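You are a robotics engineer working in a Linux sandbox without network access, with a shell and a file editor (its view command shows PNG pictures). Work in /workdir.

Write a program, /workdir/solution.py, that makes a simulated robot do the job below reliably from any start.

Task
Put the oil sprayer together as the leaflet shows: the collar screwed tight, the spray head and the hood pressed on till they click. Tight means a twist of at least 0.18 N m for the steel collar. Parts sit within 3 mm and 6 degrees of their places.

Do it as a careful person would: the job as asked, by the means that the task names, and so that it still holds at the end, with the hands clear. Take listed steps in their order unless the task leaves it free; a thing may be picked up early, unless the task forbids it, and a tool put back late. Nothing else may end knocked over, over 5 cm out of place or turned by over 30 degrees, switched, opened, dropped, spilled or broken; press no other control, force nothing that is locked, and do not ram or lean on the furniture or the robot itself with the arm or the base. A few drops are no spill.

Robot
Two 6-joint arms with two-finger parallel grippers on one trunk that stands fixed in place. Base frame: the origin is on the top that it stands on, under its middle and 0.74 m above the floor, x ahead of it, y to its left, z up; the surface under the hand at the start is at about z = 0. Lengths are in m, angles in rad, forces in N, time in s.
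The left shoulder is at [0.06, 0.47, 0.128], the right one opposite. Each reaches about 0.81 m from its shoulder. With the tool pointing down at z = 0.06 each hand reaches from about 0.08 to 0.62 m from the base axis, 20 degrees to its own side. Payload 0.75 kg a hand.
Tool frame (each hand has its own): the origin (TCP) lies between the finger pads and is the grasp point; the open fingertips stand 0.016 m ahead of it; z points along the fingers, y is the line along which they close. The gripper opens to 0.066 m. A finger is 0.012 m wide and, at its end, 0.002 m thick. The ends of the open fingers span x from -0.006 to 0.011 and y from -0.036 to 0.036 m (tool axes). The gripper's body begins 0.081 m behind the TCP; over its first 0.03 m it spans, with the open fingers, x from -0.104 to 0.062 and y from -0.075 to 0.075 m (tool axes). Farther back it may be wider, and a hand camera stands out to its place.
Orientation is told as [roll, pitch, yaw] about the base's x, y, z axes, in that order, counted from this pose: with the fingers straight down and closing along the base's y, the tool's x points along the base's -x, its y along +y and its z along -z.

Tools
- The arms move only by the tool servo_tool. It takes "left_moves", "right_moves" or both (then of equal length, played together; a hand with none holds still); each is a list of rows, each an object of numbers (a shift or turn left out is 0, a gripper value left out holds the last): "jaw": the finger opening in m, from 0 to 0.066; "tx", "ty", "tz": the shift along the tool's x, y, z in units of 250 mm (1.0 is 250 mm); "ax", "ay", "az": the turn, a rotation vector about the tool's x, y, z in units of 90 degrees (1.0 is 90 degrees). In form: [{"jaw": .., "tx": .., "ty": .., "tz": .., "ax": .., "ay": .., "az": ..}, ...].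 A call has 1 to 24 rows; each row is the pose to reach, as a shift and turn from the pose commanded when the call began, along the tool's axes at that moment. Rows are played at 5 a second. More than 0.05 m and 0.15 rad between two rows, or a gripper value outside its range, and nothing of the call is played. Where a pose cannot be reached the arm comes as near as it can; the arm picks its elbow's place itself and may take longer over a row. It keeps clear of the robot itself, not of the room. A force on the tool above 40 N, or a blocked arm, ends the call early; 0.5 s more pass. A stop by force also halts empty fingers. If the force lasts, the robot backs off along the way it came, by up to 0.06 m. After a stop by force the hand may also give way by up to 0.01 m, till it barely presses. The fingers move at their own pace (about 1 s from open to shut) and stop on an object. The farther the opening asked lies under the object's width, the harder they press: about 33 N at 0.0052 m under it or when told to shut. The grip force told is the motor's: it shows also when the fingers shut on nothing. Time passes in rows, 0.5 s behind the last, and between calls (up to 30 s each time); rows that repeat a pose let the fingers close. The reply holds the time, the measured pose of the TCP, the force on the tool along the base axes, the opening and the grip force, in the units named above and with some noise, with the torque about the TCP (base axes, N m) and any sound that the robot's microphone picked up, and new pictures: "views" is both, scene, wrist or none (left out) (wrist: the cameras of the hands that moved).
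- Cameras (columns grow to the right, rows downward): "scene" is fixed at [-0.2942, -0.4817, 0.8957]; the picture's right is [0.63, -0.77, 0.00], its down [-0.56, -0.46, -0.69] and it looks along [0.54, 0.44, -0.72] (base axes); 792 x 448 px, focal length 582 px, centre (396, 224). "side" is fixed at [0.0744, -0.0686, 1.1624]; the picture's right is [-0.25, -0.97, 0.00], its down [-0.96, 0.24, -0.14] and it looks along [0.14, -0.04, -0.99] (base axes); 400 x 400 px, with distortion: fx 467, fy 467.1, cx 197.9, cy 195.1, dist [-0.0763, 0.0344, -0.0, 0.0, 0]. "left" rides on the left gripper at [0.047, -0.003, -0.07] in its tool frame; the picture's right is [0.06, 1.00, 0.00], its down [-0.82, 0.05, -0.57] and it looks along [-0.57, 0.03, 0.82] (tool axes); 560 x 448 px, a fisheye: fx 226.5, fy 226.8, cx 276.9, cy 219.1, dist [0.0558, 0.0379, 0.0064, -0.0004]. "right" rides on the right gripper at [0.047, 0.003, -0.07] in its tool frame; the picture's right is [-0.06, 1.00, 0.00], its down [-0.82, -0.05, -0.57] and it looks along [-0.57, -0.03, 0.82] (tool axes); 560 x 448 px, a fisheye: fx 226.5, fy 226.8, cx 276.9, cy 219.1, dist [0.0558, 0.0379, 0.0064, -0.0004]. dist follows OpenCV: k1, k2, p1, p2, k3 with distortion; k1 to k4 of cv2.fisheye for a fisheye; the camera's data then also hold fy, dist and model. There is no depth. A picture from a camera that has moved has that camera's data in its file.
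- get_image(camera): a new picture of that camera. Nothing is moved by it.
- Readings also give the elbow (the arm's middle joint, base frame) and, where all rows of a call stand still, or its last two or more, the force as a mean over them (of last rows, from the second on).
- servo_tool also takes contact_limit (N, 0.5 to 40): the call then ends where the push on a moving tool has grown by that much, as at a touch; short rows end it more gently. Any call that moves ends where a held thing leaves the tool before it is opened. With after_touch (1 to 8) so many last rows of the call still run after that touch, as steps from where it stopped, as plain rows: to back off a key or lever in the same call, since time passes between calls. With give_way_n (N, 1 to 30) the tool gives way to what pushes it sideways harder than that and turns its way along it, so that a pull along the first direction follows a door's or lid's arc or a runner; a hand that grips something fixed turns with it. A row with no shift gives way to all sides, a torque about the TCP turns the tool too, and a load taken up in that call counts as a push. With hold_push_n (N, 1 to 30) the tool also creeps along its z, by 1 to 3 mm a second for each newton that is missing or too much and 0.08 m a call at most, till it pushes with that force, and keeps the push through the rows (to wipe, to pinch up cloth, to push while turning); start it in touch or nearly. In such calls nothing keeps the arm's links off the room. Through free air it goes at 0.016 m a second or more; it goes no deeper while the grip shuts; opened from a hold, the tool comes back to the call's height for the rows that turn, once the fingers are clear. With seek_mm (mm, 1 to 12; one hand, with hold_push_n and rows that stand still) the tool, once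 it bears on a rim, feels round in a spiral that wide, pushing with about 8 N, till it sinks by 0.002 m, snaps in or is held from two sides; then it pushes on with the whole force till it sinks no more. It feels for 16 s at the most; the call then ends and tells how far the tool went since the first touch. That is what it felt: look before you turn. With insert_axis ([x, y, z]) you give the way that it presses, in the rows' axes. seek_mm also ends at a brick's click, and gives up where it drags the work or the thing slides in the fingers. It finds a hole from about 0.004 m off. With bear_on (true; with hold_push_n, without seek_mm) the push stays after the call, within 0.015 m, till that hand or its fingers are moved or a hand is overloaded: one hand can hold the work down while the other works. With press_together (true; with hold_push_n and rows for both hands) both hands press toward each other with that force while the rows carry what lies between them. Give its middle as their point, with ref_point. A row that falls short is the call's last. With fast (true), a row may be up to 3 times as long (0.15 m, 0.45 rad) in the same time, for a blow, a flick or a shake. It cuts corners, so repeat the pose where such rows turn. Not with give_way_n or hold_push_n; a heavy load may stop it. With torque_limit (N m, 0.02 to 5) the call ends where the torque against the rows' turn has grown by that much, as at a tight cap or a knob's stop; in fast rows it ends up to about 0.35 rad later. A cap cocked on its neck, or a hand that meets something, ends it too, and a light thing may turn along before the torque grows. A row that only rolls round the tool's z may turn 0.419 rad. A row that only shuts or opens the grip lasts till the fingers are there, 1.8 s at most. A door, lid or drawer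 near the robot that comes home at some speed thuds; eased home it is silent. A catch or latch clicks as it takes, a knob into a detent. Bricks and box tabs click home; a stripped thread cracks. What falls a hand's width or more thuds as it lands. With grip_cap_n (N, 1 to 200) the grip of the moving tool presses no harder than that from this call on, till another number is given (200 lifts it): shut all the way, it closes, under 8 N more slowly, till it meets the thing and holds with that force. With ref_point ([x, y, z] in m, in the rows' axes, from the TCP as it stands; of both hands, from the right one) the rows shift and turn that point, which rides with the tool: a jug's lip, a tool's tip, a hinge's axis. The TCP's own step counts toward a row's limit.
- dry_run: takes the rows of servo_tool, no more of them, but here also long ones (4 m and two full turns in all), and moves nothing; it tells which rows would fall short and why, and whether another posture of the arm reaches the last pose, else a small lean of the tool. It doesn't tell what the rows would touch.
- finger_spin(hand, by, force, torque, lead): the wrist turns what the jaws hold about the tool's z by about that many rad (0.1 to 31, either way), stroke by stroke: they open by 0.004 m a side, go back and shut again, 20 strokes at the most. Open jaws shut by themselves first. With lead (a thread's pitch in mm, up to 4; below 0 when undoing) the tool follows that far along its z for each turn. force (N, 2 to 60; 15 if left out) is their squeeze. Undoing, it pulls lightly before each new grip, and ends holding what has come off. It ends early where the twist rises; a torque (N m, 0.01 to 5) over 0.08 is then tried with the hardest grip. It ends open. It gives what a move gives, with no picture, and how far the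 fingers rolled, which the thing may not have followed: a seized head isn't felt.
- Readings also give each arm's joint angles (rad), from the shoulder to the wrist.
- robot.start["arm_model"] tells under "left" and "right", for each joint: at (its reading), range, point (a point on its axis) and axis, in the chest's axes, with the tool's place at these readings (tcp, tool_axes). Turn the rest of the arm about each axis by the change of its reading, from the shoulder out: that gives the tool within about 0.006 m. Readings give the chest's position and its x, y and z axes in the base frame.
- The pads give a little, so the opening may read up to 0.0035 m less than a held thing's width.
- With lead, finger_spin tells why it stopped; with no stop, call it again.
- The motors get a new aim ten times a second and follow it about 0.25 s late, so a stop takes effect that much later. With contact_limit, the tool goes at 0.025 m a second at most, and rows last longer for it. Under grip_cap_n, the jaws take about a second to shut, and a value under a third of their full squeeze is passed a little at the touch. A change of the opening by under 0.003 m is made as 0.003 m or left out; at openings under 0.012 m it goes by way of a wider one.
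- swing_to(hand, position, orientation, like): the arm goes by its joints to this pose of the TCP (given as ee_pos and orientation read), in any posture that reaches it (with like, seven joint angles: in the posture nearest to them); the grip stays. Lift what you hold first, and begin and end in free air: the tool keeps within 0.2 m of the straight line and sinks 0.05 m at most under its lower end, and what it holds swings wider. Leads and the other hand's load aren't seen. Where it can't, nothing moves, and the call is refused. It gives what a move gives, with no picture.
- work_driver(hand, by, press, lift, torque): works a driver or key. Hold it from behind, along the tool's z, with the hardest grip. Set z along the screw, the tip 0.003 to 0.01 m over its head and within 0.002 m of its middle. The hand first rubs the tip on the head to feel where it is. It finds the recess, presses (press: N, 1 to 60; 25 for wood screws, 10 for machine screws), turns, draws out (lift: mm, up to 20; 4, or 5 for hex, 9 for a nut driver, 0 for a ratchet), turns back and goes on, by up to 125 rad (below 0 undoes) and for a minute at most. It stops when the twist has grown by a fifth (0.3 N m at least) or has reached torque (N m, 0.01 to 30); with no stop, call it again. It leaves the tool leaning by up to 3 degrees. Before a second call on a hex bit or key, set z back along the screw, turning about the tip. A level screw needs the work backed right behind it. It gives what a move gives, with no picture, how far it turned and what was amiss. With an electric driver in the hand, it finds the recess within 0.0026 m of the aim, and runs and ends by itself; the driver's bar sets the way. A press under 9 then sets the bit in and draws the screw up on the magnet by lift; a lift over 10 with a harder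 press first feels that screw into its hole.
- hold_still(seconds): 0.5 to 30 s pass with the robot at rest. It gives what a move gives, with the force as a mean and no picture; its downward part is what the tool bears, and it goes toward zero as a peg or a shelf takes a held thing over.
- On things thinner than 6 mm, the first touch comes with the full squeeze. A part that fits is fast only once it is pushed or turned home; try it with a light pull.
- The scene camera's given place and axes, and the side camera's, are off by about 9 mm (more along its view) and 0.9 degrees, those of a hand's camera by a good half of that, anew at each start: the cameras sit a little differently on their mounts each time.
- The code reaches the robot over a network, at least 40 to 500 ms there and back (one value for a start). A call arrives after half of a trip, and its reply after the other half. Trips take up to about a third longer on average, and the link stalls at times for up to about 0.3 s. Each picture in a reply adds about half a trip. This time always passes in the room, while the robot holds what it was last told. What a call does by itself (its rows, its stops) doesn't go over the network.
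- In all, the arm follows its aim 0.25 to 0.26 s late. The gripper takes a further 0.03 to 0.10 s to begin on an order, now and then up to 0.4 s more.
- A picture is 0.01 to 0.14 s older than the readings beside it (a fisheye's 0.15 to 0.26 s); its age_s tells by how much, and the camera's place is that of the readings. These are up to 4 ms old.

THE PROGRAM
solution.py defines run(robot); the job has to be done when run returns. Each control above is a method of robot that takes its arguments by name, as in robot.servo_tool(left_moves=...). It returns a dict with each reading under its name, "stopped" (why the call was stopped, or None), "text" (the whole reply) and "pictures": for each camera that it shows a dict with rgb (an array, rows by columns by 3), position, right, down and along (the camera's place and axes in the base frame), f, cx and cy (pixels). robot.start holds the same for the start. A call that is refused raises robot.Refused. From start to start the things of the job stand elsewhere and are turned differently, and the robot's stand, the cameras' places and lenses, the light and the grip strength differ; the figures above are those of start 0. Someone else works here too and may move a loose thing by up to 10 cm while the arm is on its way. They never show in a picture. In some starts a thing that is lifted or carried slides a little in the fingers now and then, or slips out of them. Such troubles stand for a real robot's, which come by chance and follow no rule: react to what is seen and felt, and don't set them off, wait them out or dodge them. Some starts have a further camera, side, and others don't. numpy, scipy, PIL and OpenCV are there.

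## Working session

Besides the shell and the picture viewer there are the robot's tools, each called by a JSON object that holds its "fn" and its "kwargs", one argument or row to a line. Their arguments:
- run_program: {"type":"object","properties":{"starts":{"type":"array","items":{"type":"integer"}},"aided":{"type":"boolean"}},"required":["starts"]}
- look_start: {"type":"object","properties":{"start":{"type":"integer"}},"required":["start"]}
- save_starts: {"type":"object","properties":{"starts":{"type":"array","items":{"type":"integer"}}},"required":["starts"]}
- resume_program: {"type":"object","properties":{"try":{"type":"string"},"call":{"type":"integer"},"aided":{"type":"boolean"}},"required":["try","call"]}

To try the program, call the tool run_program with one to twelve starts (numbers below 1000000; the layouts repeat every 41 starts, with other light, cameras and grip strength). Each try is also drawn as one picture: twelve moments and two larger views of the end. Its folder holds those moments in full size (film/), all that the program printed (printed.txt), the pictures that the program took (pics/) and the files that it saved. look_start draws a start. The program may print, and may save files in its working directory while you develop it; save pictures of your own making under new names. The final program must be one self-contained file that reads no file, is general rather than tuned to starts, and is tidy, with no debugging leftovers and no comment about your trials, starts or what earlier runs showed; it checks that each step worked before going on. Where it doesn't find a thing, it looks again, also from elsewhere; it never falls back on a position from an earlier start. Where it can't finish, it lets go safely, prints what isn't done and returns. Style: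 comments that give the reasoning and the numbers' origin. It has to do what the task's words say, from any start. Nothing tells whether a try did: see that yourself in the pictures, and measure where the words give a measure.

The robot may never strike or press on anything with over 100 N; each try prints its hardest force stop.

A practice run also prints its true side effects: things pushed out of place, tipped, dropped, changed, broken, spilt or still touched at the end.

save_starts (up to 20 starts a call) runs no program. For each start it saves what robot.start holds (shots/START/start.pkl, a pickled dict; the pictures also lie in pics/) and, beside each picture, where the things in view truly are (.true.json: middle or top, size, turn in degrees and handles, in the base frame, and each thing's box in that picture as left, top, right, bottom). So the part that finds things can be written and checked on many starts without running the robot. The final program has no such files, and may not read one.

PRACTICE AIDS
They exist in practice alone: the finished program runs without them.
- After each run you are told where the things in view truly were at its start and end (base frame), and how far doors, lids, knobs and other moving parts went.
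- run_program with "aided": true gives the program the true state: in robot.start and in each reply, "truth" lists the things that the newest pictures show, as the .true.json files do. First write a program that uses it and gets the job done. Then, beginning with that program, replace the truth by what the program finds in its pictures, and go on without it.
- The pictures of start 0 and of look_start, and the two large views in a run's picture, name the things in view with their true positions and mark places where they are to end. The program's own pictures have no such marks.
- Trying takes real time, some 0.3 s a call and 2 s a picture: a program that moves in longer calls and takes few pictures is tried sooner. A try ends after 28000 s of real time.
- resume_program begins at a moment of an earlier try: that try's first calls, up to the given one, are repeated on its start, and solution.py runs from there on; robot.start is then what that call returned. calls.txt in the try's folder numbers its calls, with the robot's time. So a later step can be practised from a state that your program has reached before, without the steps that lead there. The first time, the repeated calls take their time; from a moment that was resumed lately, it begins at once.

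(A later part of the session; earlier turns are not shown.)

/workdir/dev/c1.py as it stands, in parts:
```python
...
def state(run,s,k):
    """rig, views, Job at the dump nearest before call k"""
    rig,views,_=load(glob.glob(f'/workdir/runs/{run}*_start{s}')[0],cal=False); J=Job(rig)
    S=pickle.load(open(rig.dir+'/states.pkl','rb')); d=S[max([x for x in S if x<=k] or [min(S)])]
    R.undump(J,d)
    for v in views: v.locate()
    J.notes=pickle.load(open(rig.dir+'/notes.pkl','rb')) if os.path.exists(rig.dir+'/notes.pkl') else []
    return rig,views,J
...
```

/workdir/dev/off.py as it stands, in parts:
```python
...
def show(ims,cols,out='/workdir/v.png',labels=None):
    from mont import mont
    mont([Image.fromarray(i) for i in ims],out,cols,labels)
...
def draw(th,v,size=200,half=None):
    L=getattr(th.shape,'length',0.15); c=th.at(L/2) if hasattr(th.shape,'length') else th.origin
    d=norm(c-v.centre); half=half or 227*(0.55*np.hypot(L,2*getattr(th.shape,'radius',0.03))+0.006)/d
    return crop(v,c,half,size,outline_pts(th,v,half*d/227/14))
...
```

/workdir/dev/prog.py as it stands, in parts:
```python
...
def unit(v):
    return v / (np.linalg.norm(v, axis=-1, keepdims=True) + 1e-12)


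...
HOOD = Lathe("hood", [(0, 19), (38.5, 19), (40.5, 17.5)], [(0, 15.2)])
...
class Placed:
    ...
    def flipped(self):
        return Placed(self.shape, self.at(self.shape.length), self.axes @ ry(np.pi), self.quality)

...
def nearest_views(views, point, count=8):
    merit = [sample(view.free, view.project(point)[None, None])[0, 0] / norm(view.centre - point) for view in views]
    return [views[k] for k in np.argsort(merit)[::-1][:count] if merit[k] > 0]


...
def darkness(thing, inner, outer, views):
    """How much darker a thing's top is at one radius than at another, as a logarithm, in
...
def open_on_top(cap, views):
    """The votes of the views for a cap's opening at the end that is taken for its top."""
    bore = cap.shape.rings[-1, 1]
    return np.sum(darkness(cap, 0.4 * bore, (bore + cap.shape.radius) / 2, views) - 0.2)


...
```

{"fn": "run_program", "kwargs": {
  "starts": [100,101,102,103,104,105]
}}

```text
start 100: the program ran to its end; ended at 1358 s after 530 calls; force stops 0; side effects: none; picture: runs/029_start100/film.png
truly, at the start (base frame, m): glass sprayer bottle middle [0.268, -0.1, 0.068], turned -90.0 degrees; steel filter tube middle [0.365, -0.006, 0.059], turned -45.0 degrees; white spray pump middle [0.384, -0.148, 0.024], turned 106.0 degrees; steel collar middle [0.373, -0.219, 0.027], turned -54.0 degrees; green spray head middle [0.217, -0.041, 0.022], turned 70.0 degrees; pale green hood middle [0.358, -0.287, 0.032], turned -101.0 degrees; small maple board middle [0.308, -0.1, 0.006], turned -90.0 degrees; oil sprayer leaflet middle [0.571, -0.088, 0.133], turned -90.0 degrees; drying block middle [0.308, 0.065, 0.032], turned -90.0 degrees
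truly, at the end (base frame, m): glass sprayer bottle middle [0.21, 0.024, 0.068], turned -75.0 degrees; steel filter tube middle [0.211, 0.024, 0.079], turned -75.0 degrees; white spray pump middle [0.211, 0.024, 0.098], turned 177.0 degrees; steel collar middle [0.21, 0.024, 0.125], turned -169.0 degrees; green spray head middle [0.211, 0.024, 0.157], turned 130.0 degrees; pale green hood middle [0.21, 0.024, 0.152], turned 72.0 degrees; small maple board middle [0.308, -0.1, 0.006], turned -90.0 degrees; drying block middle [0.308, 0.065, 0.032], turned -90.0 degrees
Trouble: dropped on purpose.
Trouble: the filter tube is not where it was.
Trouble: dropped on purpose.
Trouble: dropped on purpose.
The oil sprayer is put together.

start 101: the program did not end by itself; ended at 295 s after 127 calls; force stops 0; side effects: none; picture: runs/029_start101/film.png
truly, at the start (base frame, m): glass sprayer bottle middle [0.27, -0.06, 0.068], turned -91.0 degrees; steel filter tube middle [0.368, 0.062, 0.059], turned 121.0 degrees; white spray pump middle [0.384, 0.16, 0.024], turned -161.0 degrees; steel collar middle [0.386, -0.18, 0.027], turned 72.0 degrees; green spray head middle [0.171, 0.01, 0.022], turned -141.0 degrees; pale green hood middle [0.354, -0.023, 0.032], turned -97.0 degrees; drying block middle [0.308, 0.165, 0.032], turned -90.0 degrees; small maple board middle [0.308, 0.0, 0.006], turned -90.0 degrees; oil sprayer leaflet middle [0.572, -0.021, 0.133], turned -88.0 degrees
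truly, at the end (base frame, m): glass sprayer bottle middle [0.271, -0.036, 0.068], turned -106.0 degrees; steel filter tube middle [0.267, -0.174, 0.027], turned -112.0 degrees; white spray pump middle [0.386, 0.161, 0.023], turned -161.0 degrees; steel collar middle [0.386, -0.18, 0.027], turned 72.0 degrees; green spray head middle [0.171, 0.01, 0.022], turned -141.0 degrees; pale green hood middle [0.354, -0.023, 0.032], turned -97.0 degrees; drying block middle [0.308, 0.165, 0.032], turned -90.0 degrees
Trouble: dropped on purpose.

start 102: the program ran to its end; ended at 1160 s after 468 calls; force stops 0; side effects: none; picture: runs/029_start102/film.png
truly, at the start (base frame, m): glass sprayer bottle middle [0.261, -0.009, 0.068], turned 105.0 degrees; steel filter tube middle [0.308, 0.175, 0.064], turned -90.0 degrees; white spray pump middle [0.344, 0.295, 0.024], turned -4.0 degrees; steel collar middle [0.407, 0.074, 0.027], turned -107.0 degrees; green spray head middle [0.18, -0.093, 0.022], turned 22.0 degrees; pale green hood middle [0.339, 0.071, 0.032], turned -97.0 degrees; drying block middle [0.308, 0.215, 0.032], turned -90.0 degrees; small maple board middle [0.308, 0.05, 0.006], turned -90.0 degrees; oil sprayer leaflet middle [0.577, 0.05, 0.133], turned -88.0 degrees
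truly, at the end (base frame, m): glass sprayer bottle middle [0.22, 0.039, 0.068], turned 84.0 degrees; steel filter tube middle [0.22, 0.039, 0.079], turned 58.0 degrees; white spray pump middle [0.22, 0.039, 0.098], turned 144.0 degrees; steel collar middle [0.22, 0.039, 0.125], turned 0.0 degrees; green spray head middle [0.22, 0.039, 0.157], turned 54.0 degrees; pale green hood middle [0.22, 0.039, 0.152], turned -106.0 degrees; drying block middle [0.307, 0.215, 0.032], turned -90.0 degrees; small maple board middle [0.308, 0.05, 0.006], turned -90.0 degrees
Trouble: dropped on purpose.
Trouble: dropped on purpose.
Trouble: dropped on purpose.
The oil sprayer is put together.

start 103: the program ran to its end; ended at 1551 s after 634 calls; force stops 0; side effects: none; picture: runs/029_start103/film.png
truly, at the start (base frame, m): glass sprayer bottle middle [0.318, -0.05, 0.068], turned -90.0 degrees; steel filter tube middle [0.452, 0.094, 0.059], turned 77.0 degrees; white spray pump middle [0.416, -0.033, 0.023], turned 57.0 degrees; steel collar middle [0.333, -0.267, 0.027], turned 42.0 degrees; green spray head middle [0.274, -0.212, 0.022], turned -176.0 degrees; pale green hood middle [0.43, -0.261, 0.032], turned -125.0 degrees; drying block middle [0.358, 0.115, 0.032], turned -90.0 degrees; small maple board middle [0.358, -0.05, 0.006], turned -90.0 degrees; oil sprayer leaflet middle [0.621, -0.055, 0.133], turned -93.0 degrees
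truly, at the end (base frame, m): glass sprayer bottle middle [0.263, -0.043, 0.068], turned -90.0 degrees; steel filter tube middle [0.263, -0.043, 0.079], turned 137.0 degrees; white spray pump middle [0.263, -0.042, 0.098], turned 96.0 degrees; steel collar middle [0.263, -0.043, 0.125], turned 109.0 degrees; green spray head middle [0.263, -0.042, 0.157], turned -157.0 degrees; pale green hood middle [0.276, -0.219, 0.032], turned 134.0 degrees; drying block middle [0.358, 0.115, 0.032], turned -90.0 degrees; herb rub tin middle [0.088, 0.715, 0.012], turned -79.0 degrees
Trouble: dropped on purpose.
Trouble: the filter tube cannot be taken where it is.
Trouble: dropped on purpose.
Trouble: dropped on purpose.
Trouble: the hood does not go in.
The oil sprayer is put together.

start 104: the program ran to its end; ended at 1284 s after 456 calls; force stops 0; side effects: none; picture: runs/029_start104/film.png
truly, at the start (base frame, m): glass sprayer bottle middle [0.219, -0.165, 0.068], turned -88.0 degrees; steel filter tube middle [0.298, 0.149, 0.059], turned 71.0 degrees; white spray pump middle [0.285, 0.022, 0.023], turned -21.0 degrees; steel collar middle [0.301, -0.084, 0.027], turned 136.0 degrees; green spray head middle [0.136, 0.085, 0.022], turned 176.0 degrees; pale green hood middle [0.349, -0.004, 0.032], turned -86.0 degrees; small maple board middle [0.252, 0.0, 0.006], turned -89.0 degrees; oil sprayer leaflet middle [0.521, 0.015, 0.133], turned -93.0 degrees; drying block middle [0.249, 0.165, 0.032], turned -89.0 degrees
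truly, at the end (base frame, m): glass sprayer bottle middle [0.198, 0.015, 0.068], turned -91.0 degrees; steel filter tube middle [0.199, 0.015, 0.079], turned 140.0 degrees; white spray pump middle [0.198, 0.015, 0.098], turned -138.0 degrees; steel collar middle [0.198, 0.015, 0.125], turned 93.0 degrees; green spray head middle [0.198, 0.015, 0.157], turned -19.0 degrees; pale green hood middle [0.198, 0.015, 0.152], turned 150.0 degrees; drying block middle [0.249, 0.164, 0.032], turned -89.0 degrees
Trouble: dropped on purpose.
Trouble: dropped on purpose.
Trouble: dropped on purpose.
The oil sprayer is put together.

start 105: the program ran to its end; ended at 1706 s after 598 calls; force stops 0; side effects: none; picture: runs/029_start105/film.png
truly, at the start (base frame, m): glass sprayer bottle middle [0.268, -0.154, 0.068], turned 55.0 degrees; steel filter tube middle [0.408, 0.116, 0.059], turned 97.0 degrees; white spray pump middle [0.394, 0.188, 0.023], turned -14.0 degrees; steel collar middle [0.397, -0.166, 0.027], turned 171.0 degrees; green spray head middle [0.132, -0.181, 0.01], turned -140.0 degrees; pale green hood middle [0.317, -0.237, 0.032], turned -132.0 degrees; drying block middle [0.308, 0.115, 0.032], turned -90.0 degrees; small maple board middle [0.308, -0.05, 0.006], turned -90.0 degrees; oil sprayer leaflet middle [0.579, -0.052, 0.133], turned -89.0 degrees
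truly, at the end (base frame, m): glass sprayer bottle middle [0.203, 0.02, 0.068], turned 41.0 degrees; steel filter tube middle [0.203, 0.02, 0.079], turned -168.0 degrees; white spray pump middle [0.204, 0.02, 0.098], turned 2.0 degrees; steel collar middle [0.203, 0.02, 0.125], turned 71.0 degrees; green spray head middle [0.132, -0.181, 0.01], turned -140.0 degrees; pale green hood middle [0.317, -0.237, 0.032], turned -132.0 degrees; drying block middle [0.308, 0.115, 0.032], turned -90.0 degrees; small maple board middle [0.308, -0.05, 0.006], turned -90.0 degrees
Trouble: dropped on purpose.
Trouble: the spray head cannot be taken where it is.
Trouble: the spray head cannot be taken where it is.
Trouble: the spray head cannot be taken where it is.
Trouble: the spray head cannot be taken where it is.
Trouble: the spray head cannot be taken where it is.
Trouble: the spray head cannot be taken where it is.
Trouble: the spray head cannot be taken where it is.
Trouble: the spray head cannot be taken where it is.
Trouble: the spray head cannot be taken where it is.
Not done: spray head, hood.
```

```bash
cd /workdir; tail -n 25 runs/029_start101/out.txt | cut -c1-220; cat runs/029_start101/printed.txt; tail -n 5 runs/029_start101/calls.txt | cut -c1-300; ls runs/029_start101
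```

```text
[48] search hood merit 0.593 ('standing', array([ 0.3541, -0.0279,  0.0327]), 0.52, dict_values([]))
[48] search spray head merit 0.647 ('standing', array([0.1709, 0.0083, 0.0217]), 0.49, dict_values([]))
[48] search filter tube merit 0.455 ('standing', array([0.3688, 0.0568, 0.0608]), 0.39, dict_values([]))
[48] search bottle merit 0.080 ('standing', array([ 0.2688, -0.0633,  0.0683]), 0.17, dict_values([0.0]))
[48] search pump merit 0.169 ('lying', array([0.3876, 0.1545, 0.0241]), 0.31, dict_values([]))
[48] search collar merit 0.180 ('standing', array([ 0.3826, -0.1856,  0.0279]), 0.24, dict_values([]))
[48] bottle [(np.float64(16.1), array([0.2613, 0.0022])), (np.float64(15.9), array([ 0.2306, -0.0276])), (np.float64(16.4), array([0.2302, 0.0307])), (np.float64(15.7), array([ 0.2724, -0.0394]))]
[48] move bottle cost 0.6 right 0.1035 [ 0.  0. -1.] to [ 0.2724 -0.0394  0.1255]
[51] down bottle q 0.20 [-0.5  0.3  0.2] tilt 0.0
[53] down bottle q 0.19 [ 0.1 -0.1  0.8] tilt 0.0
[58] gripped right p [270.8 -62.3 126.9] gap 33.4
[65] set bottle q 0.22 [-0.1  1.   1.1] tilt 0.0
[65] mount filter tube cost 1.7 left 0.087 [-0.342   0.     -0.9397]
[69] down filter tube q 0.42 [ 0.3 -0.1  0.1] tilt 0.0
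[71] down filter tube q 0.39 [-0.   0.   0.1] tilt 0.0
[76] gripped left p [368.4  58.1 111.1] gap 30.6
[82] FAULT dropped filter tube [ 0.27  -0.18   0.012]
[82] TROUBLE dropped on purpose
[127] search hood merit 0.610 ('standing', array([ 0.3543, -0.0278,  0.0324]), 0.55, dict_values([]))
[127] search spray head merit 0.647 ('standing', array([0.1712, 0.0083, 0.0216]), 0.49, dict_values([]))
[127] search filter tube merit 0.122 ('lying', array([ 0.2635, -0.1772,  0.027 ]), 0.16, dict_values([]))
[127] search bottle merit 0.077 ('standing', array([ 0.2699, -0.039 ,  0.0692]), 0.13, dict_values([0.0, 0.02]))
Trouble: dropped on purpose.
123 282.6 s servo_tool
124 286.5 s servo_tool
125 287.3 s servo_tool
126 292.9 s servo_tool
127 295.1 s servo_tool
calls.txt
film
film.png
notes.pkl
out.txt
pics
printed.txt
solution.py
states.pkl
```

```bash
cd /workdir && grep -n "FAULT" runs/029_start103/out.txt; tail -n 95 runs/029_start103/out.txt | cut -c1-200
```

```text
17:[77] FAULT dropped filter tube [ 0.29  -0.14   0.012]
63:[214] FAULT dropped pump [ 0.29  -0.13   0.012]
174:[427] FAULT dropped hood [ 0.29  -0.2    0.012]
[492] lower 0.147 [ -1.3   0.5 154.2] [10.8 10.7 10.1]
[494] sight bottle q 0.15 [ 1.   1.9 -2. ] tilt 0.0
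[495] sight bottle q 0.16 [ 1.   1.9 -1.9] tilt 0.0
[498] sight bottle q 0.15 [ 1.5  0.2 -1.4] tilt 0.0
[498] fingers [ 0.3 -0.  -0.5]
[498] watch2 hood q 0.23 [ 1.1 -0.4 -0.4] tilt 1.3
[499] lower 0.160 [ -0.6   0.  160.1] [4.5 5.5 3. ]
[499] poised [ -0.6   0.  160.1]
[500] sight bottle q 0.14 [ 1.3  0.1 -1.2] tilt 0.0
[500] fingers [-0. -0. -0.]
[500] watch1 hood q 0.21 [ 0.4 -0.1  0.5] tilt 0.2
[500] off 0.2
[502] poised [ -0.1   0.1 159.3]
[503] lower 0.147 [ -0.4   0.3 154.6] [2.6 1.8 6.5]
[505] sight bottle q 0.14 [ 1.2  0.1 -1.1] tilt 0.0
[506] sight bottle q 0.14 [ 1.2  0.1 -1.1] tilt 0.0
[509] sight bottle q 0.15 [ 0.9  1.7 -1.5] tilt 0.0
[509] fingers [-0.6  0.3  0.2]
[509] watch2 hood q 0.20 [-0.4  0.2  0.8] tilt 0.6
[510] lower 0.160 [  0.    0.8 157.3] [-0.1  0.  -2.5]
[515] settle failed [-0.8465  0.2729  1.3504 -0.0852 12.8908  6.6022]
[515] poised [ -0.3  -0.4 158.9]
[516] sight bottle q 0.14 [ 0.8  1.6 -1.4] tilt 0.0
[516] fingers [ 0.1  0.1 -0.4]
[516] watch1 hood q 0.24 [-0.3  0.1 -0.6] tilt 0.6
[516] off 0.7
[516] poised [ -0.7  -0.3 158.8]
[517] lower 0.147 [ -0.5   0.8 155.1] [4.4 3.8 7.7]
[519] sight bottle q 0.15 [ 0.9  1.7 -1.2] tilt 0.0
[520] sight bottle q 0.15 [ 0.8  1.6 -1.2] tilt 0.0
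[523] sight bottle q 0.14 [ 1.9  0.2 -0.8] tilt 0.0
[523] fingers [0.5 0.  0.4]
[523] watch2 hood q 0.22 [ 0.7 -0.2 -0.1] tilt 0.1
[524] lower 0.160 [ -0.9   0.9 157.9] [-8.2 -9.3 -5.9]
[525] poised [  0.6   0.2 158.5]
[526] sight bottle q 0.13 [ 1.2  0.1 -1.3] tilt 0.0
[526] fingers [-0. -0. -0.]
[526] watch1 hood q 0.19 [ 0.4 -0.1  0.2] tilt 0.0
[526] off 1.0
[531] settle failed [-1.3715 -0.4071 -0.2072 -1.6022 -1.9778  1.0863]
[531] poised [ -0.1  -0.4 159.1]
[532] lower 0.147 [ -0.5   0.  154.7] [-1.2 -3.4  3.6]
[534] sight bottle q 0.12 [ 0.8  0.1 -1.5] tilt 0.0
[534] TROUBLE the hood does not go in
[583] search hood merit 0.388 ('lying', array([ 0.2529, -0.2009,  0.0312]), 0.42, dict_values([]))
[583] search bottle merit 0.112 ('standing', array([ 0.2609, -0.0415,  0.0896]), 0.14, dict_values([0.0, 0.02, 0.027, 0.0985, 0.1355]))
[583] bottle [(np.float64(2.8), None), (np.float64(6.4), array([0.2622, 0.0013])), (np.float64(6.3), array([ 0.2613, -0.0378])), (np.float64(6.4), array([ 0.3013, -0.0078])), (np.float64(6.6), array([
[583] mount hood cost 2.8 right 0.02 [ 0.5    0.    -0.866]
[586] down hood q 0.20 [-33.4   7.4  -0.7] tilt 1.7
[588] down hood q 0.14 [1.5 0.3 0. ] tilt 1.4
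[590] gripped right p [ 254.2 -198.1   38.1] gap 36.5
[593] lookouts 4.8 5.8 cost 6.5 5.6
[595] sight bottle q 0.16 [0.4 0.  0.8] tilt 0.0
[598] sight bottle q 0.17 [0.5 1.1 0.1] tilt 0.0
[598] fingers [-0.6  0.   2.1]
[598] watch2 hood q 0.17 [ 3.  -0.8  7.6] tilt 5.1
[599] lower 0.160 [ -0.2   1.1 157.9] [7.  8.8 3.1]
[600] poised [  0.2   0.6 159. ]
[601] sight bottle q 0.15 [ 0.6  1.3 -1.5] tilt 0.0
[601] fingers [-0. -0.  0.]
[601] watch1 hood q 0.14 [-0.4  0.2 -1.3] tilt 0.8
[601] off 0.8
[602] poised [  0.4  -0.4 158.8]
[603] lower 0.147 [ -1.2  -0.4 154.3] [-9.7 -9.4 -3.3]
[605] sight bottle q 0.15 [ 0.7  1.3 -1.5] tilt 0.0
[606] sight bottle q 0.15 [ 0.7  1.4 -1.6] tilt 0.0
[608] sight bottle q 0.13 [ 1.1  0.1 -0.8] tilt 0.0
[608] fingers [0.2 0.2 0.4]
[608] watch2 hood q 0.23 [ 0.7 -0.   0.4] tilt 2.9
[609] lower 0.160 [ -0.2   0.3 155.6] [6.8 7.4 2.1]
[610] poised [ -0.3   0.8 159.1]
[611] sight bottle q 0.13 [ 0.8  0.1 -1.2] tilt 0.0
[611] fingers [-0.3 -0.  -0.5]
[611] watch1 hood q 0.22 [-0.  0.  0.] tilt 0.5
[611] off 0.8
[612] poised [ -0.3  -0.4 158.8]
[613] lower 0.147 [ -0.6   0.1 154.7] [14.4 14.  12.8]
[615] sight bottle q 0.14 [ 1.2  0.1 -0.8] tilt 0.0
[616] sight bottle q 0.13 [ 1.2  0.1 -0.9] tilt 0.0
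[618] sight bottle q 0.14 [ 0.8  1.6 -1.5] tilt 0.0
[618] fingers [-0.1 -0.   0.3]
[618] watch2 hood q 0.23 [ 0.3 -0.1  0.4] tilt 1.4
[620] poised [ -0.5   0.3 158.7]
[621] sight bottle q 0.07 [0.7 1.4 1.2] tilt 0.0
[621] fingers [-0.1 -0.1  2.7]
[621] watch1 hood q 0.23 [-0.4  0.1 -0.2] tilt 0.1
[621] off 1.0
[622] poised [ -0.4   0.1 159.1]
[623] lower 0.147 [ -0.1   0.8 151.8] [2.9 1.3 3.3]
[624] lower 0.136 [ -1.1   0.8 150.9] [ 2.3  0.4 13.8]
[626] sight bottle q 0.05 [0.8 1.6 3.1] tilt 0.0
[627] sight bottle q 0.07 [0.8 1.6 3.3] tilt 0.0
[631] sight bottle q 0.08 [0.9 1.7 0.8] tilt 0.0
[632]    #632 servo_tool stopped=None  {'heard': 'thud'}
[634] real time 2125
```

```bash
cd /workdir && grep -n "spray head\|TROUBLE\|bottle \[" runs/029_start105/out.txt | cut -c1-200; ls -d runs/*start105; grep -n "spray head\|TROUBLE\|bottle \[" runs/02[2-8]_start105/out.txt | cut -c1-200
```

```text
2:[48] search spray head merit 0.600 ('upside down', array([ 0.1259, -0.1818,  0.0098]), 0.45, dict_values([]))
7:[48] bottle [(np.float64(19.4), array([ 0.2022, -0.0187])), (np.float64(19.2), array([0.2018, 0.0218])), (np.float64(19.5), array([ 0.2413, -0.0078])), (np.float64(19.3), array([ 0.2022, -0.0587]))]
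18:[80] TROUBLE dropped on purpose
20:[124] search spray head merit 0.610 ('upside down', array([ 0.1257, -0.1821,  0.01  ]), 0.46, dict_values([]))
27:[124] bottle [(np.float64(22.1), None), (np.float64(22.8), array([ 0.2022, -0.0187])), (np.float64(22.7), array([0.2018, 0.0218])), (np.float64(23.2), array([ 0.2413, -0.0078])), (np.float64(22.4),
112:[263] TROUBLE the spray head cannot be taken where it is
115:[306] search spray head merit 0.603 ('upside down', array([ 0.1258, -0.182 ,  0.0097]), 0.45, dict_values([]))
117:[306] bottle [(np.float64(8.9), None), (np.float64(12.5), array([ 0.2022, -0.0187])), (np.float64(12.6), array([0.2024, 0.0206])), (np.float64(12.5), array([ 0.2413, -0.0078])), (np.float64(12.5),
118:[306] TROUBLE the spray head cannot be taken where it is
120:[346] search spray head merit 0.556 ('upside down', array([ 0.1259, -0.1817,  0.0102]), 0.42, dict_values([]))
122:[346] bottle [(np.float64(8.9), None), (np.float64(12.5), array([ 0.2022, -0.0187])), (np.float64(12.7), array([0.2024, 0.0206])), (np.float64(12.5), array([ 0.2413, -0.0078])), (np.float64(12.5),
123:[346] TROUBLE the spray head cannot be taken where it is
125:[390] search spray head merit 0.647 ('upside down', array([ 0.1258, -0.1818,  0.0099]), 0.48, dict_values([]))
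127:[390] bottle [(np.float64(8.9), None), (np.float64(12.5), array([ 0.2022, -0.0187])), (np.float64(12.7), array([0.2024, 0.0206])), (np.float64(12.5), array([ 0.2413, -0.0078])), (np.float64(12.5),
128:[390] TROUBLE the spray head cannot be taken where it is
130:[432] search spray head merit 0.589 ('upside down', array([ 0.1259, -0.1819,  0.0101]), 0.45, dict_values([]))
132:[432] bottle [(np.float64(8.9), None), (np.float64(12.5), array([ 0.2022, -0.0187])), (np.float64(12.7), array([0.2024, 0.0206])), (np.float64(12.5), array([ 0.2413, -0.0078])), (np.float64(12.5),
133:[432] TROUBLE the spray head cannot be taken where it is
135:[472] search spray head merit 0.569 ('upside down', array([ 0.1257, -0.1819,  0.0098]), 0.43, dict_values([]))
137:[472] bottle [(np.float64(8.9), None), (np.float64(12.5), array([ 0.2022, -0.0187])), (np.float64(12.7), array([0.2024, 0.0206])), (np.float64(12.5), array([ 0.2413, -0.0078])), (np.float64(12.5),
138:[472] TROUBLE the spray head cannot be taken where it is
140:[512] search spray head merit 0.631 ('upside down', array([ 0.1258, -0.1819,  0.0099]), 0.47, dict_values([]))
142:[512] bottle [(np.float64(8.9), None), (np.float64(12.5), array([ 0.2022, -0.0187])), (np.float64(12.7), array([0.2024, 0.0206])), (np.float64(12.5), array([ 0.2413, -0.0078])), (np.float64(12.5),
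143:[512] TROUBLE the spray head cannot be taken where it is
145:[554] search spray head merit 0.553 ('upside down', array([ 0.126 , -0.1821,  0.0103]), 0.43, dict_values([]))
147:[554] bottle [(np.float64(8.9), None), (np.float64(12.5), array([ 0.2022, -0.0187])), (np.float64(12.7), array([0.2024, 0.0206])), (np.float64(12.5), array([ 0.2413, -0.0078])), (np.float64(12.5),
148:[554] TROUBLE the spray head cannot be taken where it is
150:[598] search spray head merit 0.630 ('upside down', array([ 0.1257, -0.1819,  0.0099]), 0.47, dict_values([]))
152:[598] bottle [(np.float64(8.9), None), (np.float64(12.5), array([ 0.2022, -0.0187])), (np.float64(12.7), array([0.2024, 0.0206])), (np.float64(12.5), array([ 0.2413, -0.0078])), (np.float64(12.5),
153:[598] TROUBLE the spray head cannot be taken where it is
runs/022_start105
runs/029_start105
2:[46] search spray head merit 0.632 ('upside down', array([ 0.1253, -0.1817,  0.0103]), 0.47)
7:[46] bottle [(np.float64(20.2), array([ 0.2022, -0.0187])), (np.float64(19.8), array([0.2018, 0.0218])), (np.float64(20.2), array([ 0.2413, -0.0078])), (np.float64(20.0), array([ 0.2022, -0.0587]))]
80:[204] move spray head cost 6.4 right 0.0095 [0.766  0.     0.6428] to [ 0.2083 -0.13    0.0281]
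82:[206] TROUBLE the right arm was stopped: out of reach
84:[247] search spray head merit 0.601 ('upside down', array([ 0.1251, -0.1816,  0.01  ]), 0.45)
86:[247] bottle [(np.float64(8.9), None), (np.float64(12.5), array([ 0.2022, -0.0187])), (np.float64(12.7), array([0.2024, 0.0206])), (np.float64(12.5), array([ 0.2413, -0.0078])), (np.float64(12.5), 
87:[247] move spray head cost 6.4 right 0.0095 [-0.5    0.     0.866] to [ 0.1926 -0.14    0.0292]
88:[250] down spray head q 0.53 [-0.   0.3  0.2] tilt 0.0
89:[252] down spray head q 0.56 [0.1 0.2 1.6] tilt 0.0
91:[262] set spray head q 0.07 [-4.6  2.4 -1.2] tilt 2.5
92:[262] move spray head cost 7.1 right 0.0095 [-0.866  0.    -0.5  ] to [ 0.1928 -0.1419  0.0287]
93:[266] down spray head q 0.39 [ 7.4 -1.7 -0.2] tilt 2.4
94:[268] down spray head q 0.44 [-0.   0.2 -0. ] tilt 0.0
96:[282] set spray head q 0.31 [0.1 1.8 1.2] tilt 0.0
97:[282] mount spray head cost 2.2 right 0.0095 [ 0.  0. -1.]
98:[285] down spray head q 0.33 [-0.5 -0.5 -1.3] tilt 0.0
99:[287] down spray head q 0.36 [ 0.1  0.1 -0.4] tilt 0.0
103:[300] watch2 spray head q 0.30 [-0.1  1.3  3.2] tilt 0.4
106:[307] watch1 spray head q 0.19 [-0.1 -0.1  0.4] tilt 0.1
111:[312] confirm spray head q 0.16 [-1.3 -1.1  0.7] tilt 0.0
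```

```bash
cat /sys/fs/cgroup/memory.events /sys/fs/cgroup/memory.max /sys/fs/cgroup/memory.peak 2>/dev/null; cat /sys/fs/cgroup/memory/memory.oom_control 2>/dev/null; free -m; dmesg 2>/dev/null | tail -5; cd /workdir; sed -n 170,200p runs/029_start103/out.txt | cut -c1-200; cat dev/c1.py dev/off.py dev/f17.py dev/lay41.py dev/e4.py dev/d15.py dev/f13.py
```

```text
oom_kill_disable 0
under_oom 0
oom_kill 0
               total        used        free      shared  buff/cache   available
Mem:            3984         355        3476          13         382        3629
Swap:              0           0           0
[411] mount hood cost 0.9 right 0.02 [ 0.  0. -1.]
[417] down hood q 0.30 [-0.8  0.2 -0.4] tilt 0.0
[419] down hood q 0.31 [-0.2  0.2 -0.6] tilt 0.0
[421] gripped right p [ 431.2 -256.6   41.7] gap 36.3
[427] FAULT dropped hood [ 0.29  -0.2    0.012]
[427] TROUBLE dropped on purpose
[473] search hood merit 0.281 ('lying', array([ 0.3015, -0.1942,  0.0311]), 0.32, dict_values([]))
[473] search bottle merit 0.128 ('standing', array([ 0.2612, -0.0415,  0.0895]), 0.16, dict_values([0.0, 0.02, 0.027, 0.0985, 0.1355]))
[473] bottle [(np.float64(3.2), None), (np.float64(6.6), array([0.2622, 0.0013])), (np.float64(6.8), array([ 0.2613, -0.0378])), (np.float64(6.6), array([ 0.3013, -0.0078])), (np.float64(6.7), array([
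[473] mount hood cost 3.2 right 0.02 [ 0.5    0.    -0.866]
[476] down hood q 0.19 [-33.5   7.2  -0.5] tilt 0.4
[478] down hood q 0.14 [ 1.8 -0.2  0.3] tilt 0.8
[480] gripped right p [ 301.9 -190.8   39.3] gap 36.7
[483] lookouts 4.8 5.8 cost 6.5 5.6
[485] sight bottle q 0.15 [0.4 0.  1.1] tilt 0.0
[487] sight bottle q 0.17 [0.3 0.6 0.2] tilt 0.0
[487] fingers [-0.9 -0.3  2.2]
[487] watch2 hood q 0.19 [-0.7  0.2  9. ] tilt 3.2
[488] lower 0.160 [  1.    0.8 157.7] [5.  7.4 1.8]
[490] poised [ -0.1  -0.3 158.8]
[491] sight bottle q 0.15 [ 0.6  1.2 -1.5] tilt 0.0
[491] fingers [-0.2 -0.4  0.4]
[491] watch1 hood q 0.22 [-0.5  0.1  0.8] tilt 0.7
[491] off 0.5
[491] poised [ -0.5   0.1 159.3]
[492] lower 0.147 [ -1.3   0.5 154.2] [10.8 10.7 10.1]
[494] sight bottle q 0.15 [ 1.   1.9 -2. ] tilt 0.0
[495] sight bottle q 0.16 [ 1.   1.9 -1.9] tilt 0.0
[498] sight bottle q 0.15 [ 1.5  0.2 -1.4] tilt 0.0
[498] fingers [ 0.3 -0.  -0.5]
[498] watch2 hood q 0.23 [ 1.1 -0.4 -0.4] tilt 1.3
from off import *
import types
def state(run,s,k):
    """rig, views, Job at the dump nearest before call k"""
    rig,views,_=load(glob.glob(f'/workdir/runs/{run}*_start{s}')[0],cal=False); J=Job(rig)
    S=pickle.load(open(rig.dir+'/states.pkl','rb')); d=S[max([x for x in S if x<=k] or [min(S)])]
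    R.undump(J,d)
    for v in views: v.locate()
    J.notes=pickle.load(open(rig.dir+'/notes.pkl','rb')) if os.path.exists(rig.dir+'/notes.pkl') else []
    return rig,views,J
R=types.ModuleType('R'); R.__dict__.update({k:v for k,v in prog.__dict__.items() if not k.startswith('__')}); exec(open('/workdir/dev/rec.py').read(),R.__dict__)
def unpl(o): return Placed(Fingers(o[0]),o[1],o[2]) if isinstance(o[0],float) else R._unpl(o)
import sys,pickle,json,glob,os,re
sys.path.insert(0,'/workdir/dev'); sys.path.insert(0,'/workdir')
from prog import *
import prog; prog.say=print; prog.note=prog.st=prog.dump=lambda *a,**k:None
from PIL import Image
np.set_printoptions(precision=4,suppress=True,linewidth=200)
class Fake:
    def __init__(s,start): s.start=start
def truth(start):
    d={}
    for f in glob.glob(f'/workdir/shots/{start if start<60 else start%41}/pics/*.true.json'):
        for t in json.load(open(f))['things']: d[t['name'].split()[-1]]=t
    return d
def load(run,ncal=20,cal=True,cache=True):
    if not run.startswith('/'): run=glob.glob(f'/workdir/runs/{run}*')[0]
    log=pickle.load(open(run+'/log.pkl','rb'))
    if isinstance(log[0],dict): log=[('x',{},r) for r in log]
    if 'arm_model' not in log[0][2]: log.insert(0,('start',{},pickle.load(open('/workdir/shots/'+run.split('start')[-1]+'/start.pkl','rb'))))
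    rig=Rig(Fake(log[0][2])); views=[]
    for k,(n,kw,r) in enumerate(log[1:],1):
        if 'left_ee_pos' in r:
            rig.reply=r
            for a in rig.arms: a.read()
        for a in rig.arms:
            if a.name in r.get('pictures',{}):
                v=View(a,r['pictures'][a.name]); v.k=k; v.both=[(b.q.copy(),b.gap) for b in rig.arms]; views.append(v)
    pts=None
    if cal:
        f=run+'/cal.pkl'
        if cache and os.path.exists(f):
            st,pts=pickle.load(open(f,'rb'))
            for a,s in zip(rig.arms,st): a.errors,a.mount=s
        else:
            pts=calibrate(rig.arms,views[:ncal]); pickle.dump(([(a.errors,a.mount) for a in rig.arms],pts),open(f,'wb'))
        for v in views: v.locate()
    rig.log=log; rig.start=int(run.split('start')[-1]); rig.dir=run
    return rig,views,pts
def circle(c,r,axis=UP,n=48):
    axis=unit(np.asarray(axis,float)); a=unit(cross(axis,np.array([0.3,0.9,0.1]))); b=cross(axis,a); t=np.linspace(0,2*np.pi,n+1)[:,None]
    return np.asarray(c)+r*(a*np.cos(t)+b*np.sin(t))
def crop(view,pt,half,size=300,curves=(),gain=1.0):
    """crop of +-half px about the projection of pt with curves drawn"""
    c=view.project(np.asarray(pt,float)); s=size/(2*half)
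    M=np.array([[s,0,size/2-0.5-s*c[0]],[0,s,size/2-0.5-s*c[1]]])
    im=cv2.warpAffine(view.rgb,M,(size,size),flags=cv2.INTER_CUBIC)
    if gain!=1: im=np.clip(im*float(gain),0,255).astype('u1')
    cols=[(255,0,0),(0,0,255),(0,200,0),(255,0,255),(0,200,200)]
    for k,cu in enumerate(curves):
        p=view.project(cu)*s+M[:,2]
        for x in p: cv2.circle(im,(int(x[0]*16),int(x[1]*16)),10,cols[k%5],-1,cv2.LINE_AA,4)
    return im
def show(ims,cols,out='/workdir/v.png',labels=None):
    from mont import mont
    mont([Image.fromarray(i) for i in ims],out,cols,labels)
def rect(view,o,ex,ey,xr,yr,s=4,step=10,gain=1.0,gamma=1.0,curves=()):
    """picture on the plane o+x*ex+y*ey (mm ranges), s px per mm"""
    x=np.arange(xr[0]*s,xr[1]*s)/s; y=np.arange(yr[0]*s,yr[1]*s)/s
    P=view.project(o+x[None,:,None]/1000*ex+y[:,None,None]/1000*ey).astype('f4')
    im=cv2.remap(view.rgb,P[...,0],P[...,1],cv2.INTER_CUBIC)
    im=np.clip(255*(im/255.*gain)**gamma,0,255).astype('u1')
    if step:
        for gx in range(int(np.ceil(xr[0]/step))*step,int(xr[1]),step):
            cv2.putText(im,str(gx),(int((gx-xr[0])*s)-8,im.shape[0]-4),0,0.33,(255,255,0))
            for gy in range(int(np.ceil(yr[0]/step))*step,int(yr[1]),step):
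                cv2.circle(im,(int((gx-xr[0])*s),int((gy-yr[0])*s)),1,(255,0,0) if gx and gy else (0,255,255),-1)
        for gy in range(int(np.ceil(yr[0]/step))*step,int(yr[1]),step): cv2.putText(im,str(gy),(0,int((gy-yr[0])*s)+3),0,0.33,(255,255,0))
    return im
def other_pose(rig,v):
    i=1-rig.arms.index(v.arm); return rig.arms[i].pose(v.both[i][0])
NAMES=dict(bottle=BOTTLE,tube=FILTER,pump=PUMP,collar=COLLAR,head=HEAD,hood=HOOD)
def true_pose(t,part):
    c=np.array(t['centre']); tilt=t['tilt']
    if part is PUMP and tilt>45: return [resting(part,LYING,np.r_[c[:2],0.012],np.radians(t['yaw'])+k*np.pi/2) for k in range(4)]
    axes=ry(np.pi if tilt>135 else 0)
    return [Placed(part,c-part.length/2*axes[:,2],axes)]
def best_views(views,p,n=8):
    sc=[sample(v.free,v.project(p)[None,None])[0,0]/norm(v.centre-p) for v in views]
    return [views[i] for i in np.argsort(sc)[::-1][:n] if sc[i]>0]
def outline_pts(th,v,step=0.002):
    p,a,ins=th.shape.outline(th.local(v.centre),step); p=th.origin+p@th.axes.T
    return [p[ins!=0],p[ins==0]]
def draw(th,v,size=200,half=None):
    L=getattr(th.shape,'length',0.15); c=th.at(L/2) if hasattr(th.shape,'length') else th.origin
    d=norm(c-v.centre); half=half or 227*(0.55*np.hypot(L,2*getattr(th.shape,'radius',0.03))+0.006)/d
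    return crop(v,c,half,size,outline_pts(th,v,half*d/227/14))
SURV=[0,1,6,9,10,14,15,26,27,28,34,38]
def surv(s): return load(f'/workdir/runs/010_start{s}')
from f13 import *
prog.say=lambda *a:None
d,J,views=sv('sv/126_121.pkl'); R.undump(J,d['after'])
for a in J.rig.arms: a.q=parked(a)
import time; t=time.time()
def sh(c): return 'none' if not c.arm else '%.1f %s h%.0f open %.0f held %s take z %s y %s'%(c.cost,c.arm.name,c.grip.height*1000,c.opening*1000,c.held.axis,c.take.axes[:,2],c.take.axes[:,1])
print(sh(J.mounting(J.things[PUMP])),time.time()-t); c,k=J.detour(PUMP); print(c,sh(k),time.time()-t)
p=J.things[PUMP]
for dx in (-0.002,-0.004,-0.0052):
    J.things[PUMP]=p.moved(np.array([dx,0,0])); c,k=J.detour(PUMP); print(dx,sh(J.mounting(J.things[PUMP])),'\n  ',c,sh(k))
d,J,views=sv('sv/125_166.pkl'); J.carried=1; J.chart=first('sv/125_166.pkl'); prog.say=print; J.find_things(views); print(J.seats)
for a in J.rig.arms: a.q=parked(a)
print(sh(J.mounting(J.things[FILTER]))); c,k=J.detour(FILTER); print(c,sh(k))
from off import *
import time
def bench(s):
    rig=Rig(Fake(pickle.load(open('/workdir/shots/0/start.pkl','rb')))); T=truth(s); B=Job(rig)
    for a in rig.arms: a.q=parked(a); a.mount=(np.array([0.047,0,-0.07]),np.eye(3))
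    if 'board' in T: b=np.array(T['board']['centre'])
    elif 'block' in T: b=np.array(T['block']['centre'])-[0,0.17,0]
    else: b=np.array({17:[0.26,-0.1,0],29:[0.26,-0.1,0],34:[0.26,-0.1,0]}[s])
    b[2]=0; B.things[BOARD]=Placed(BOARD,b,np.eye(3)); B.leaflet=(b[0]+0.158,0.0)
    B.things[BLOCK]=Placed(BLOCK,b+[0,0.17,0.012],np.eye(3))
    for n,part in NAMES.items():
        th=true_pose(T[n],part); B.things[part]=th[3] if len(th)>1 else th[0]
    B.things[BOTTLE].shape=Stack({})
    return B

def sim(s):
    B=bench(s); t0=time.time(); o=[]
    def move(c):
        th=c.held.carried(c.put.place,c.put.axes); way=way_of(th); B.things[th.shape.part]=resting(th.shape,way,np.r_[th.middle[:2],0.012],np.arctan2(th.axis[1],th.axis[0])*(way==LYING)); o.append('mv %.1f h%d'%(c.cost,c.grip.height*1000))
    B.move=move; prog.say=lambda *a:None
    B.place_bottle(); o.append('%.2f %.2f'%tuple(B.things[BOTTLE].origin[:2]))
    for part in PARTS[1:]:
        p=B.mounting(B.things[part])
        for _ in range(3):
            cost,first=B.detour(part) if p.cost>6 else (np.inf,None)
            if cost<p.cost: move(first); p=B.mounting(B.things[part])
        o.append('%s %.1f'%(part.name[:2],p.cost)+(' %s h%d a%d'%(p.arm.name[0],p.grip.height*1000,round(np.degrees(np.arctan2(-p.held.axis[0],-p.held.axis[2])))) if p.arm else '')); del B.things[part]
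        B.set_seat(part,REST[part])
        if part is COLLAR: o.append('scr %.1f'%B.screwing().cost)
    print(s,*o,round(time.time()-t0),sep='|',flush=True)
if __name__=='__main__':
    for s in range(int(sys.argv[1]),41,2): sim(s)
from d2 import *
def sv(f):
    d=pickle.load(open(f,'rb')); rig=Rig(Fake(d['start'])); J=Job(rig); R.undump(J,d['before']); views=[mk(v) for v in d['views']]
    return d,J,views
if __name__=='__main__':
  prog.say=lambda *a:None
  for f in sorted(glob.glob('sv/*.pkl')):
    d,J,views=sv(f); chart=Chart(views); J.things={BOARD:J.things[BOARD],BLOCK:J.find_block(chart)}
    print(f,d['why'][:60],'|',{p.name[:4]:round(h*1000) for p,h in J.seats.items()},'turned',round(J.turned,1))
    out=[]
    prog.say=lambda *a:out.append('%s %s %s'%(a[1][:6],a[2][6:],a[3] and '%s%s q%.2f'%(a[3][0][:3],np.round(a[3][1][:2]*1000).astype(int),a[3][2])))
    for shape in FOUND:
        if shape not in J.seats:
            t=J.search(Stack(J.seats) if shape is BOTTLE else shape,chart)
            if t: J.things[shape]=t
    print('     ',' | '.join(out))
"""saves the later surveys (views, state before, state after)"""
from c1 import *
import gc
os.makedirs('/workdir/dev/sv',exist_ok=True)
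for d in sorted(glob.glob('/workdir/runs/02[67]_start*')):
    run,s=os.path.basename(d).split('_start')
    if not os.path.exists(d+'/log.pkl'): continue
    L=open(d+'/out.txt').read().splitlines()
    tr=[(int(l[1:l.index(']')]),l) for l in L if 'TROUBLE' in l]; ks=sorted({int(l[1:l.index(']')]) for l in L if '] search ' in l})
    if len(ks)<2: continue
    rig,views,J=state(run,s,9999); S=pickle.load(open(d+'/states.pkl','rb'))
    for k in ks[1:]:
        t=max([x for x in tr if x[0]<k]); vs=[v for v in views if t[0]<v.k<=k][-20:]
        print(run,s,k,len(vs),t[1],'| seats',S[t[0]]['extra']['seats'])
        pickle.dump(dict(views=[dict(k=v.k,rgb=v.rgb,focal=v.focal,middle=v.middle,dist=v.dist,gap=v.gap,tcp=v.tcp,tool=v.tool,centre=v.centre,axes=v.axes) for v in vs],before=S[t[0]],after=S.get(k),start=dict(rig.log[0][2],pictures={}),why=t[1]),open(f'sv/{s}_{k}.pkl','wb'))
    del rig,views,J; gc.collect()
from e4 import *
def first(f):
    d,J,views=sv('sv0/for_'+os.path.basename(f)); c=Chart(views)
    c.bare=np.all([t.distance(on_grid(t.middle[2]))>0.015 for s,t in J.things.items() if s not in (BOARD,BLOCK)],0).reshape(GRID.shape[:2]); return c
if __name__=='__main__':
  for f in sorted(glob.glob('sv/*.pkl')):
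    if f[3:6] in('114','126','102','107') and f[7:10] not in('217','121','86.','169'): continue
    d,J,views=sv(f); T=d['after']['things']
    chart=Chart(views,first(f)); J.things={s:unpl(T[s.name]) for s in (BOARD,BLOCK,HOOD,HEAD) if s.name in T}; out=[]
    orig=J.refit; seats={p:h for p,h in ((R.SHAPES[n],h) for n,h in d['after']['extra']['seats'].items())}
    for part in (FILTER,BOTTLE,PUMP,COLLAR):
        C=[]
        def refit(g,v): s=orig(g,v); C.append((s.quality*g.quality,s,g)); return s
        J.refit=refit; prog.say=lambda *a:None; J.search([Stack(seats) if part is BOTTLE else part],chart)
        for m,s,g in sorted(C,key=lambda c:-c[0])[:2]: out.append('%s%s %.3f'%(way_of(s)[0],np.round(s.middle[:2]*100).astype(int),m))
        out.append('|')
        if part.name in T: J.things[part]=unpl(T[part.name])
    print(f[3:10],''.join(k[0] for k in d['after']['extra']['seats']).ljust(5),*out,flush=True)
```

View /workdir/runs/029_start103/film.png

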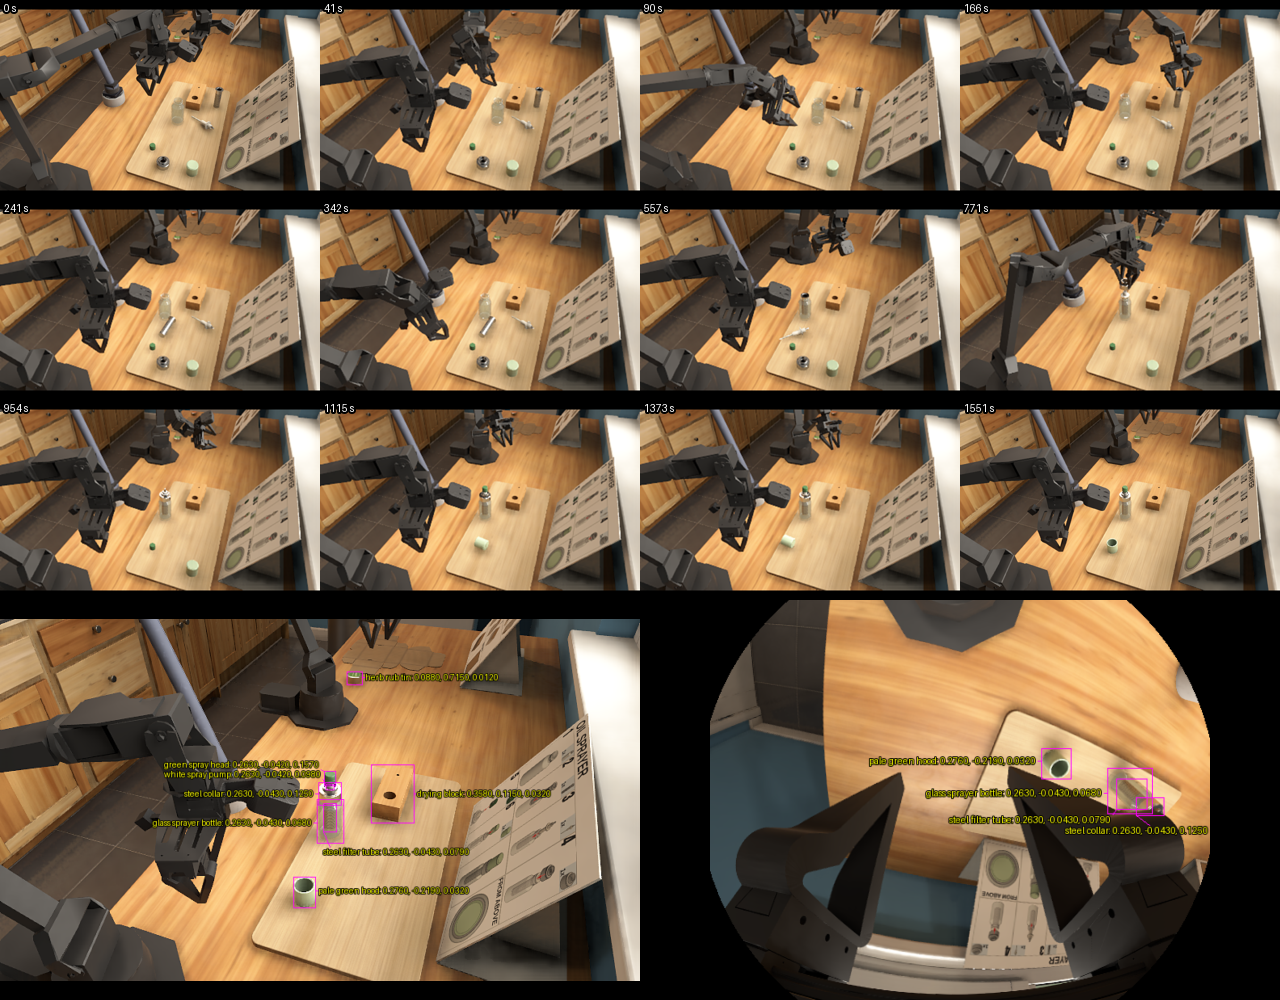

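```bash
cd /workdir; ls -d runs/*start113; for d in runs/023_start113 runs/029_start101; do ls -la --time-style=full-iso $d | cut -c30-; tail -n 4 $d/out.txt | cut -c1-200; tail -n 2 $d/calls.txt; cat $d/printed.txt; done; ls -la --time-style=full-iso runs/029_start10*/log.pkl; ls -la --time-style=full-iso runs/029_start101/pics | tail -n 3
```

```text
runs/023_start113
runs/026_start113

4096 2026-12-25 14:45:31.250418743 +0000 .
4096 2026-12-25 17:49:05.848379428 +0000 ..
 999 1970-01-01 00:00:00.000000000 +0000 calls.txt
4096 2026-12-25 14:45:30.603914823 +0000 film
8271 1970-01-01 00:00:00.000000000 +0000 film.png
 429 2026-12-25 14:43:39.659910144 +0000 out.txt
4096 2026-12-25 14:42:42.417357644 +0000 pics
   0 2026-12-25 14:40:49.571405850 +0000 printed.txt
0994 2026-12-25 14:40:49.208679451 +0000 solution.py
[48] search spray head merit 0.599 ('standing', array([ 0.2023, -0.2884,  0.0214]), 0.45)
[48] search filter tube merit 0.656 ('standing', array([0.3679, 0.0578, 0.0603]), 0.49)
[48] search bottle merit 0.074 ('standing', array([ 0.22  , -0.0824,  0.0688]), 0.16)
[48] search pump merit 0.286 ('lying', array([ 0.3282, -0.0155,  0.0239]), 0.39)
47 108.8 s servo_tool
48 111.3 s servo_tool

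4096 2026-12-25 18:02:07.824412410 +0000 .
4096 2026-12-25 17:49:05.848379428 +0000 ..
2763 1970-01-01 00:00:00.000000000 +0000 calls.txt
4096 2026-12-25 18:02:06.776412366 +0000 film
0325 1970-01-01 00:00:00.000000000 +0000 film.png
1772 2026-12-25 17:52:38.995406056 +0000 notes.pkl
1832 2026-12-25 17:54:21.888392758 +0000 out.txt
4096 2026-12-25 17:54:00.668166773 +0000 pics
  29 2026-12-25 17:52:55.303313790 +0000 printed.txt
0130 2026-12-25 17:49:04.241416352 +0000 solution.py
3556 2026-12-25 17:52:55.303313790 +0000 states.pkl
[127] search hood merit 0.610 ('standing', array([ 0.3543, -0.0278,  0.0324]), 0.55, dict_values([]))
[127] search spray head merit 0.647 ('standing', array([0.1712, 0.0083, 0.0216]), 0.49, dict_values([]))
[127] search filter tube merit 0.122 ('lying', array([ 0.2635, -0.1772,  0.027 ]), 0.16, dict_values([]))
[127] search bottle merit 0.077 ('standing', array([ 0.2699, -0.039 ,  0.0692]), 0.13, dict_values([0.0, 0.02]))
126 292.9 s servo_tool
127 295.1 s servo_tool
Trouble: dropped on purpose.
-rw-r--r-- 1 agent agent 105324889 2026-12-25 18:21:00.000460163 +0000 runs/029_start100/log.pkl
-rw-r--r-- 1 agent agent  88587635 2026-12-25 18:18:22.408453517 +0000 runs/029_start102/log.pkl
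-rw-r--r-- 1 agent agent 135702246 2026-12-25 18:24:13.648468331 +0000 runs/029_start103/log.pkl
-rw-r--r-- 1 agent agent  88567410 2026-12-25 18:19:27.228456251 +0000 runs/029_start104/log.pkl
-rw-r--r-- 1 agent agent 153697380 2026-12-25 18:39:49.804507817 +0000 runs/029_start105/log.pkl
-rw-r--r-- 1 agent agent 299769 1970-01-01 00:00:00.000000000 +0000 151_right.png
-rw-r--r-- 1 agent agent    278 1970-01-01 00:00:00.000000000 +0000 154_right.json
-rw-r--r-- 1 agent agent 306407 1970-01-01 00:00:00.000000000 +0000 154_right.png
```

```bash
cd /workdir/dev; cat > g1.py <<'E'
from c1 import *
rig,views,J=state('029',103,473)
h=J.things[HOOD]; vs=[v for v in views if 427<v.k<=473]
print(h.axis,h.middle)
for th in (h,h.flipped()):
    b=HOOD.rings[-1,1]; print(np.round(darkness(th,0.4*b,(b+HOOD.radius)/2,vs),2),open_on_top(th,vs))
ims=[];L=[]
for v in nearest_views(vs,h.middle,14)+[v for v in views if v.k in(476,478)]:
    ims.append(draw(h,v,200)); L.append('%d cos %.2f'%(v.k,unit(v.centre-h.middle)@h.axis))
show(ims,8,labels=L)
E
python3 g1.py
```

```text
[-0.9882  0.1501 -0.0311] [ 0.3015 -0.1942  0.0311]
[] 0.0
[] 0.0
```

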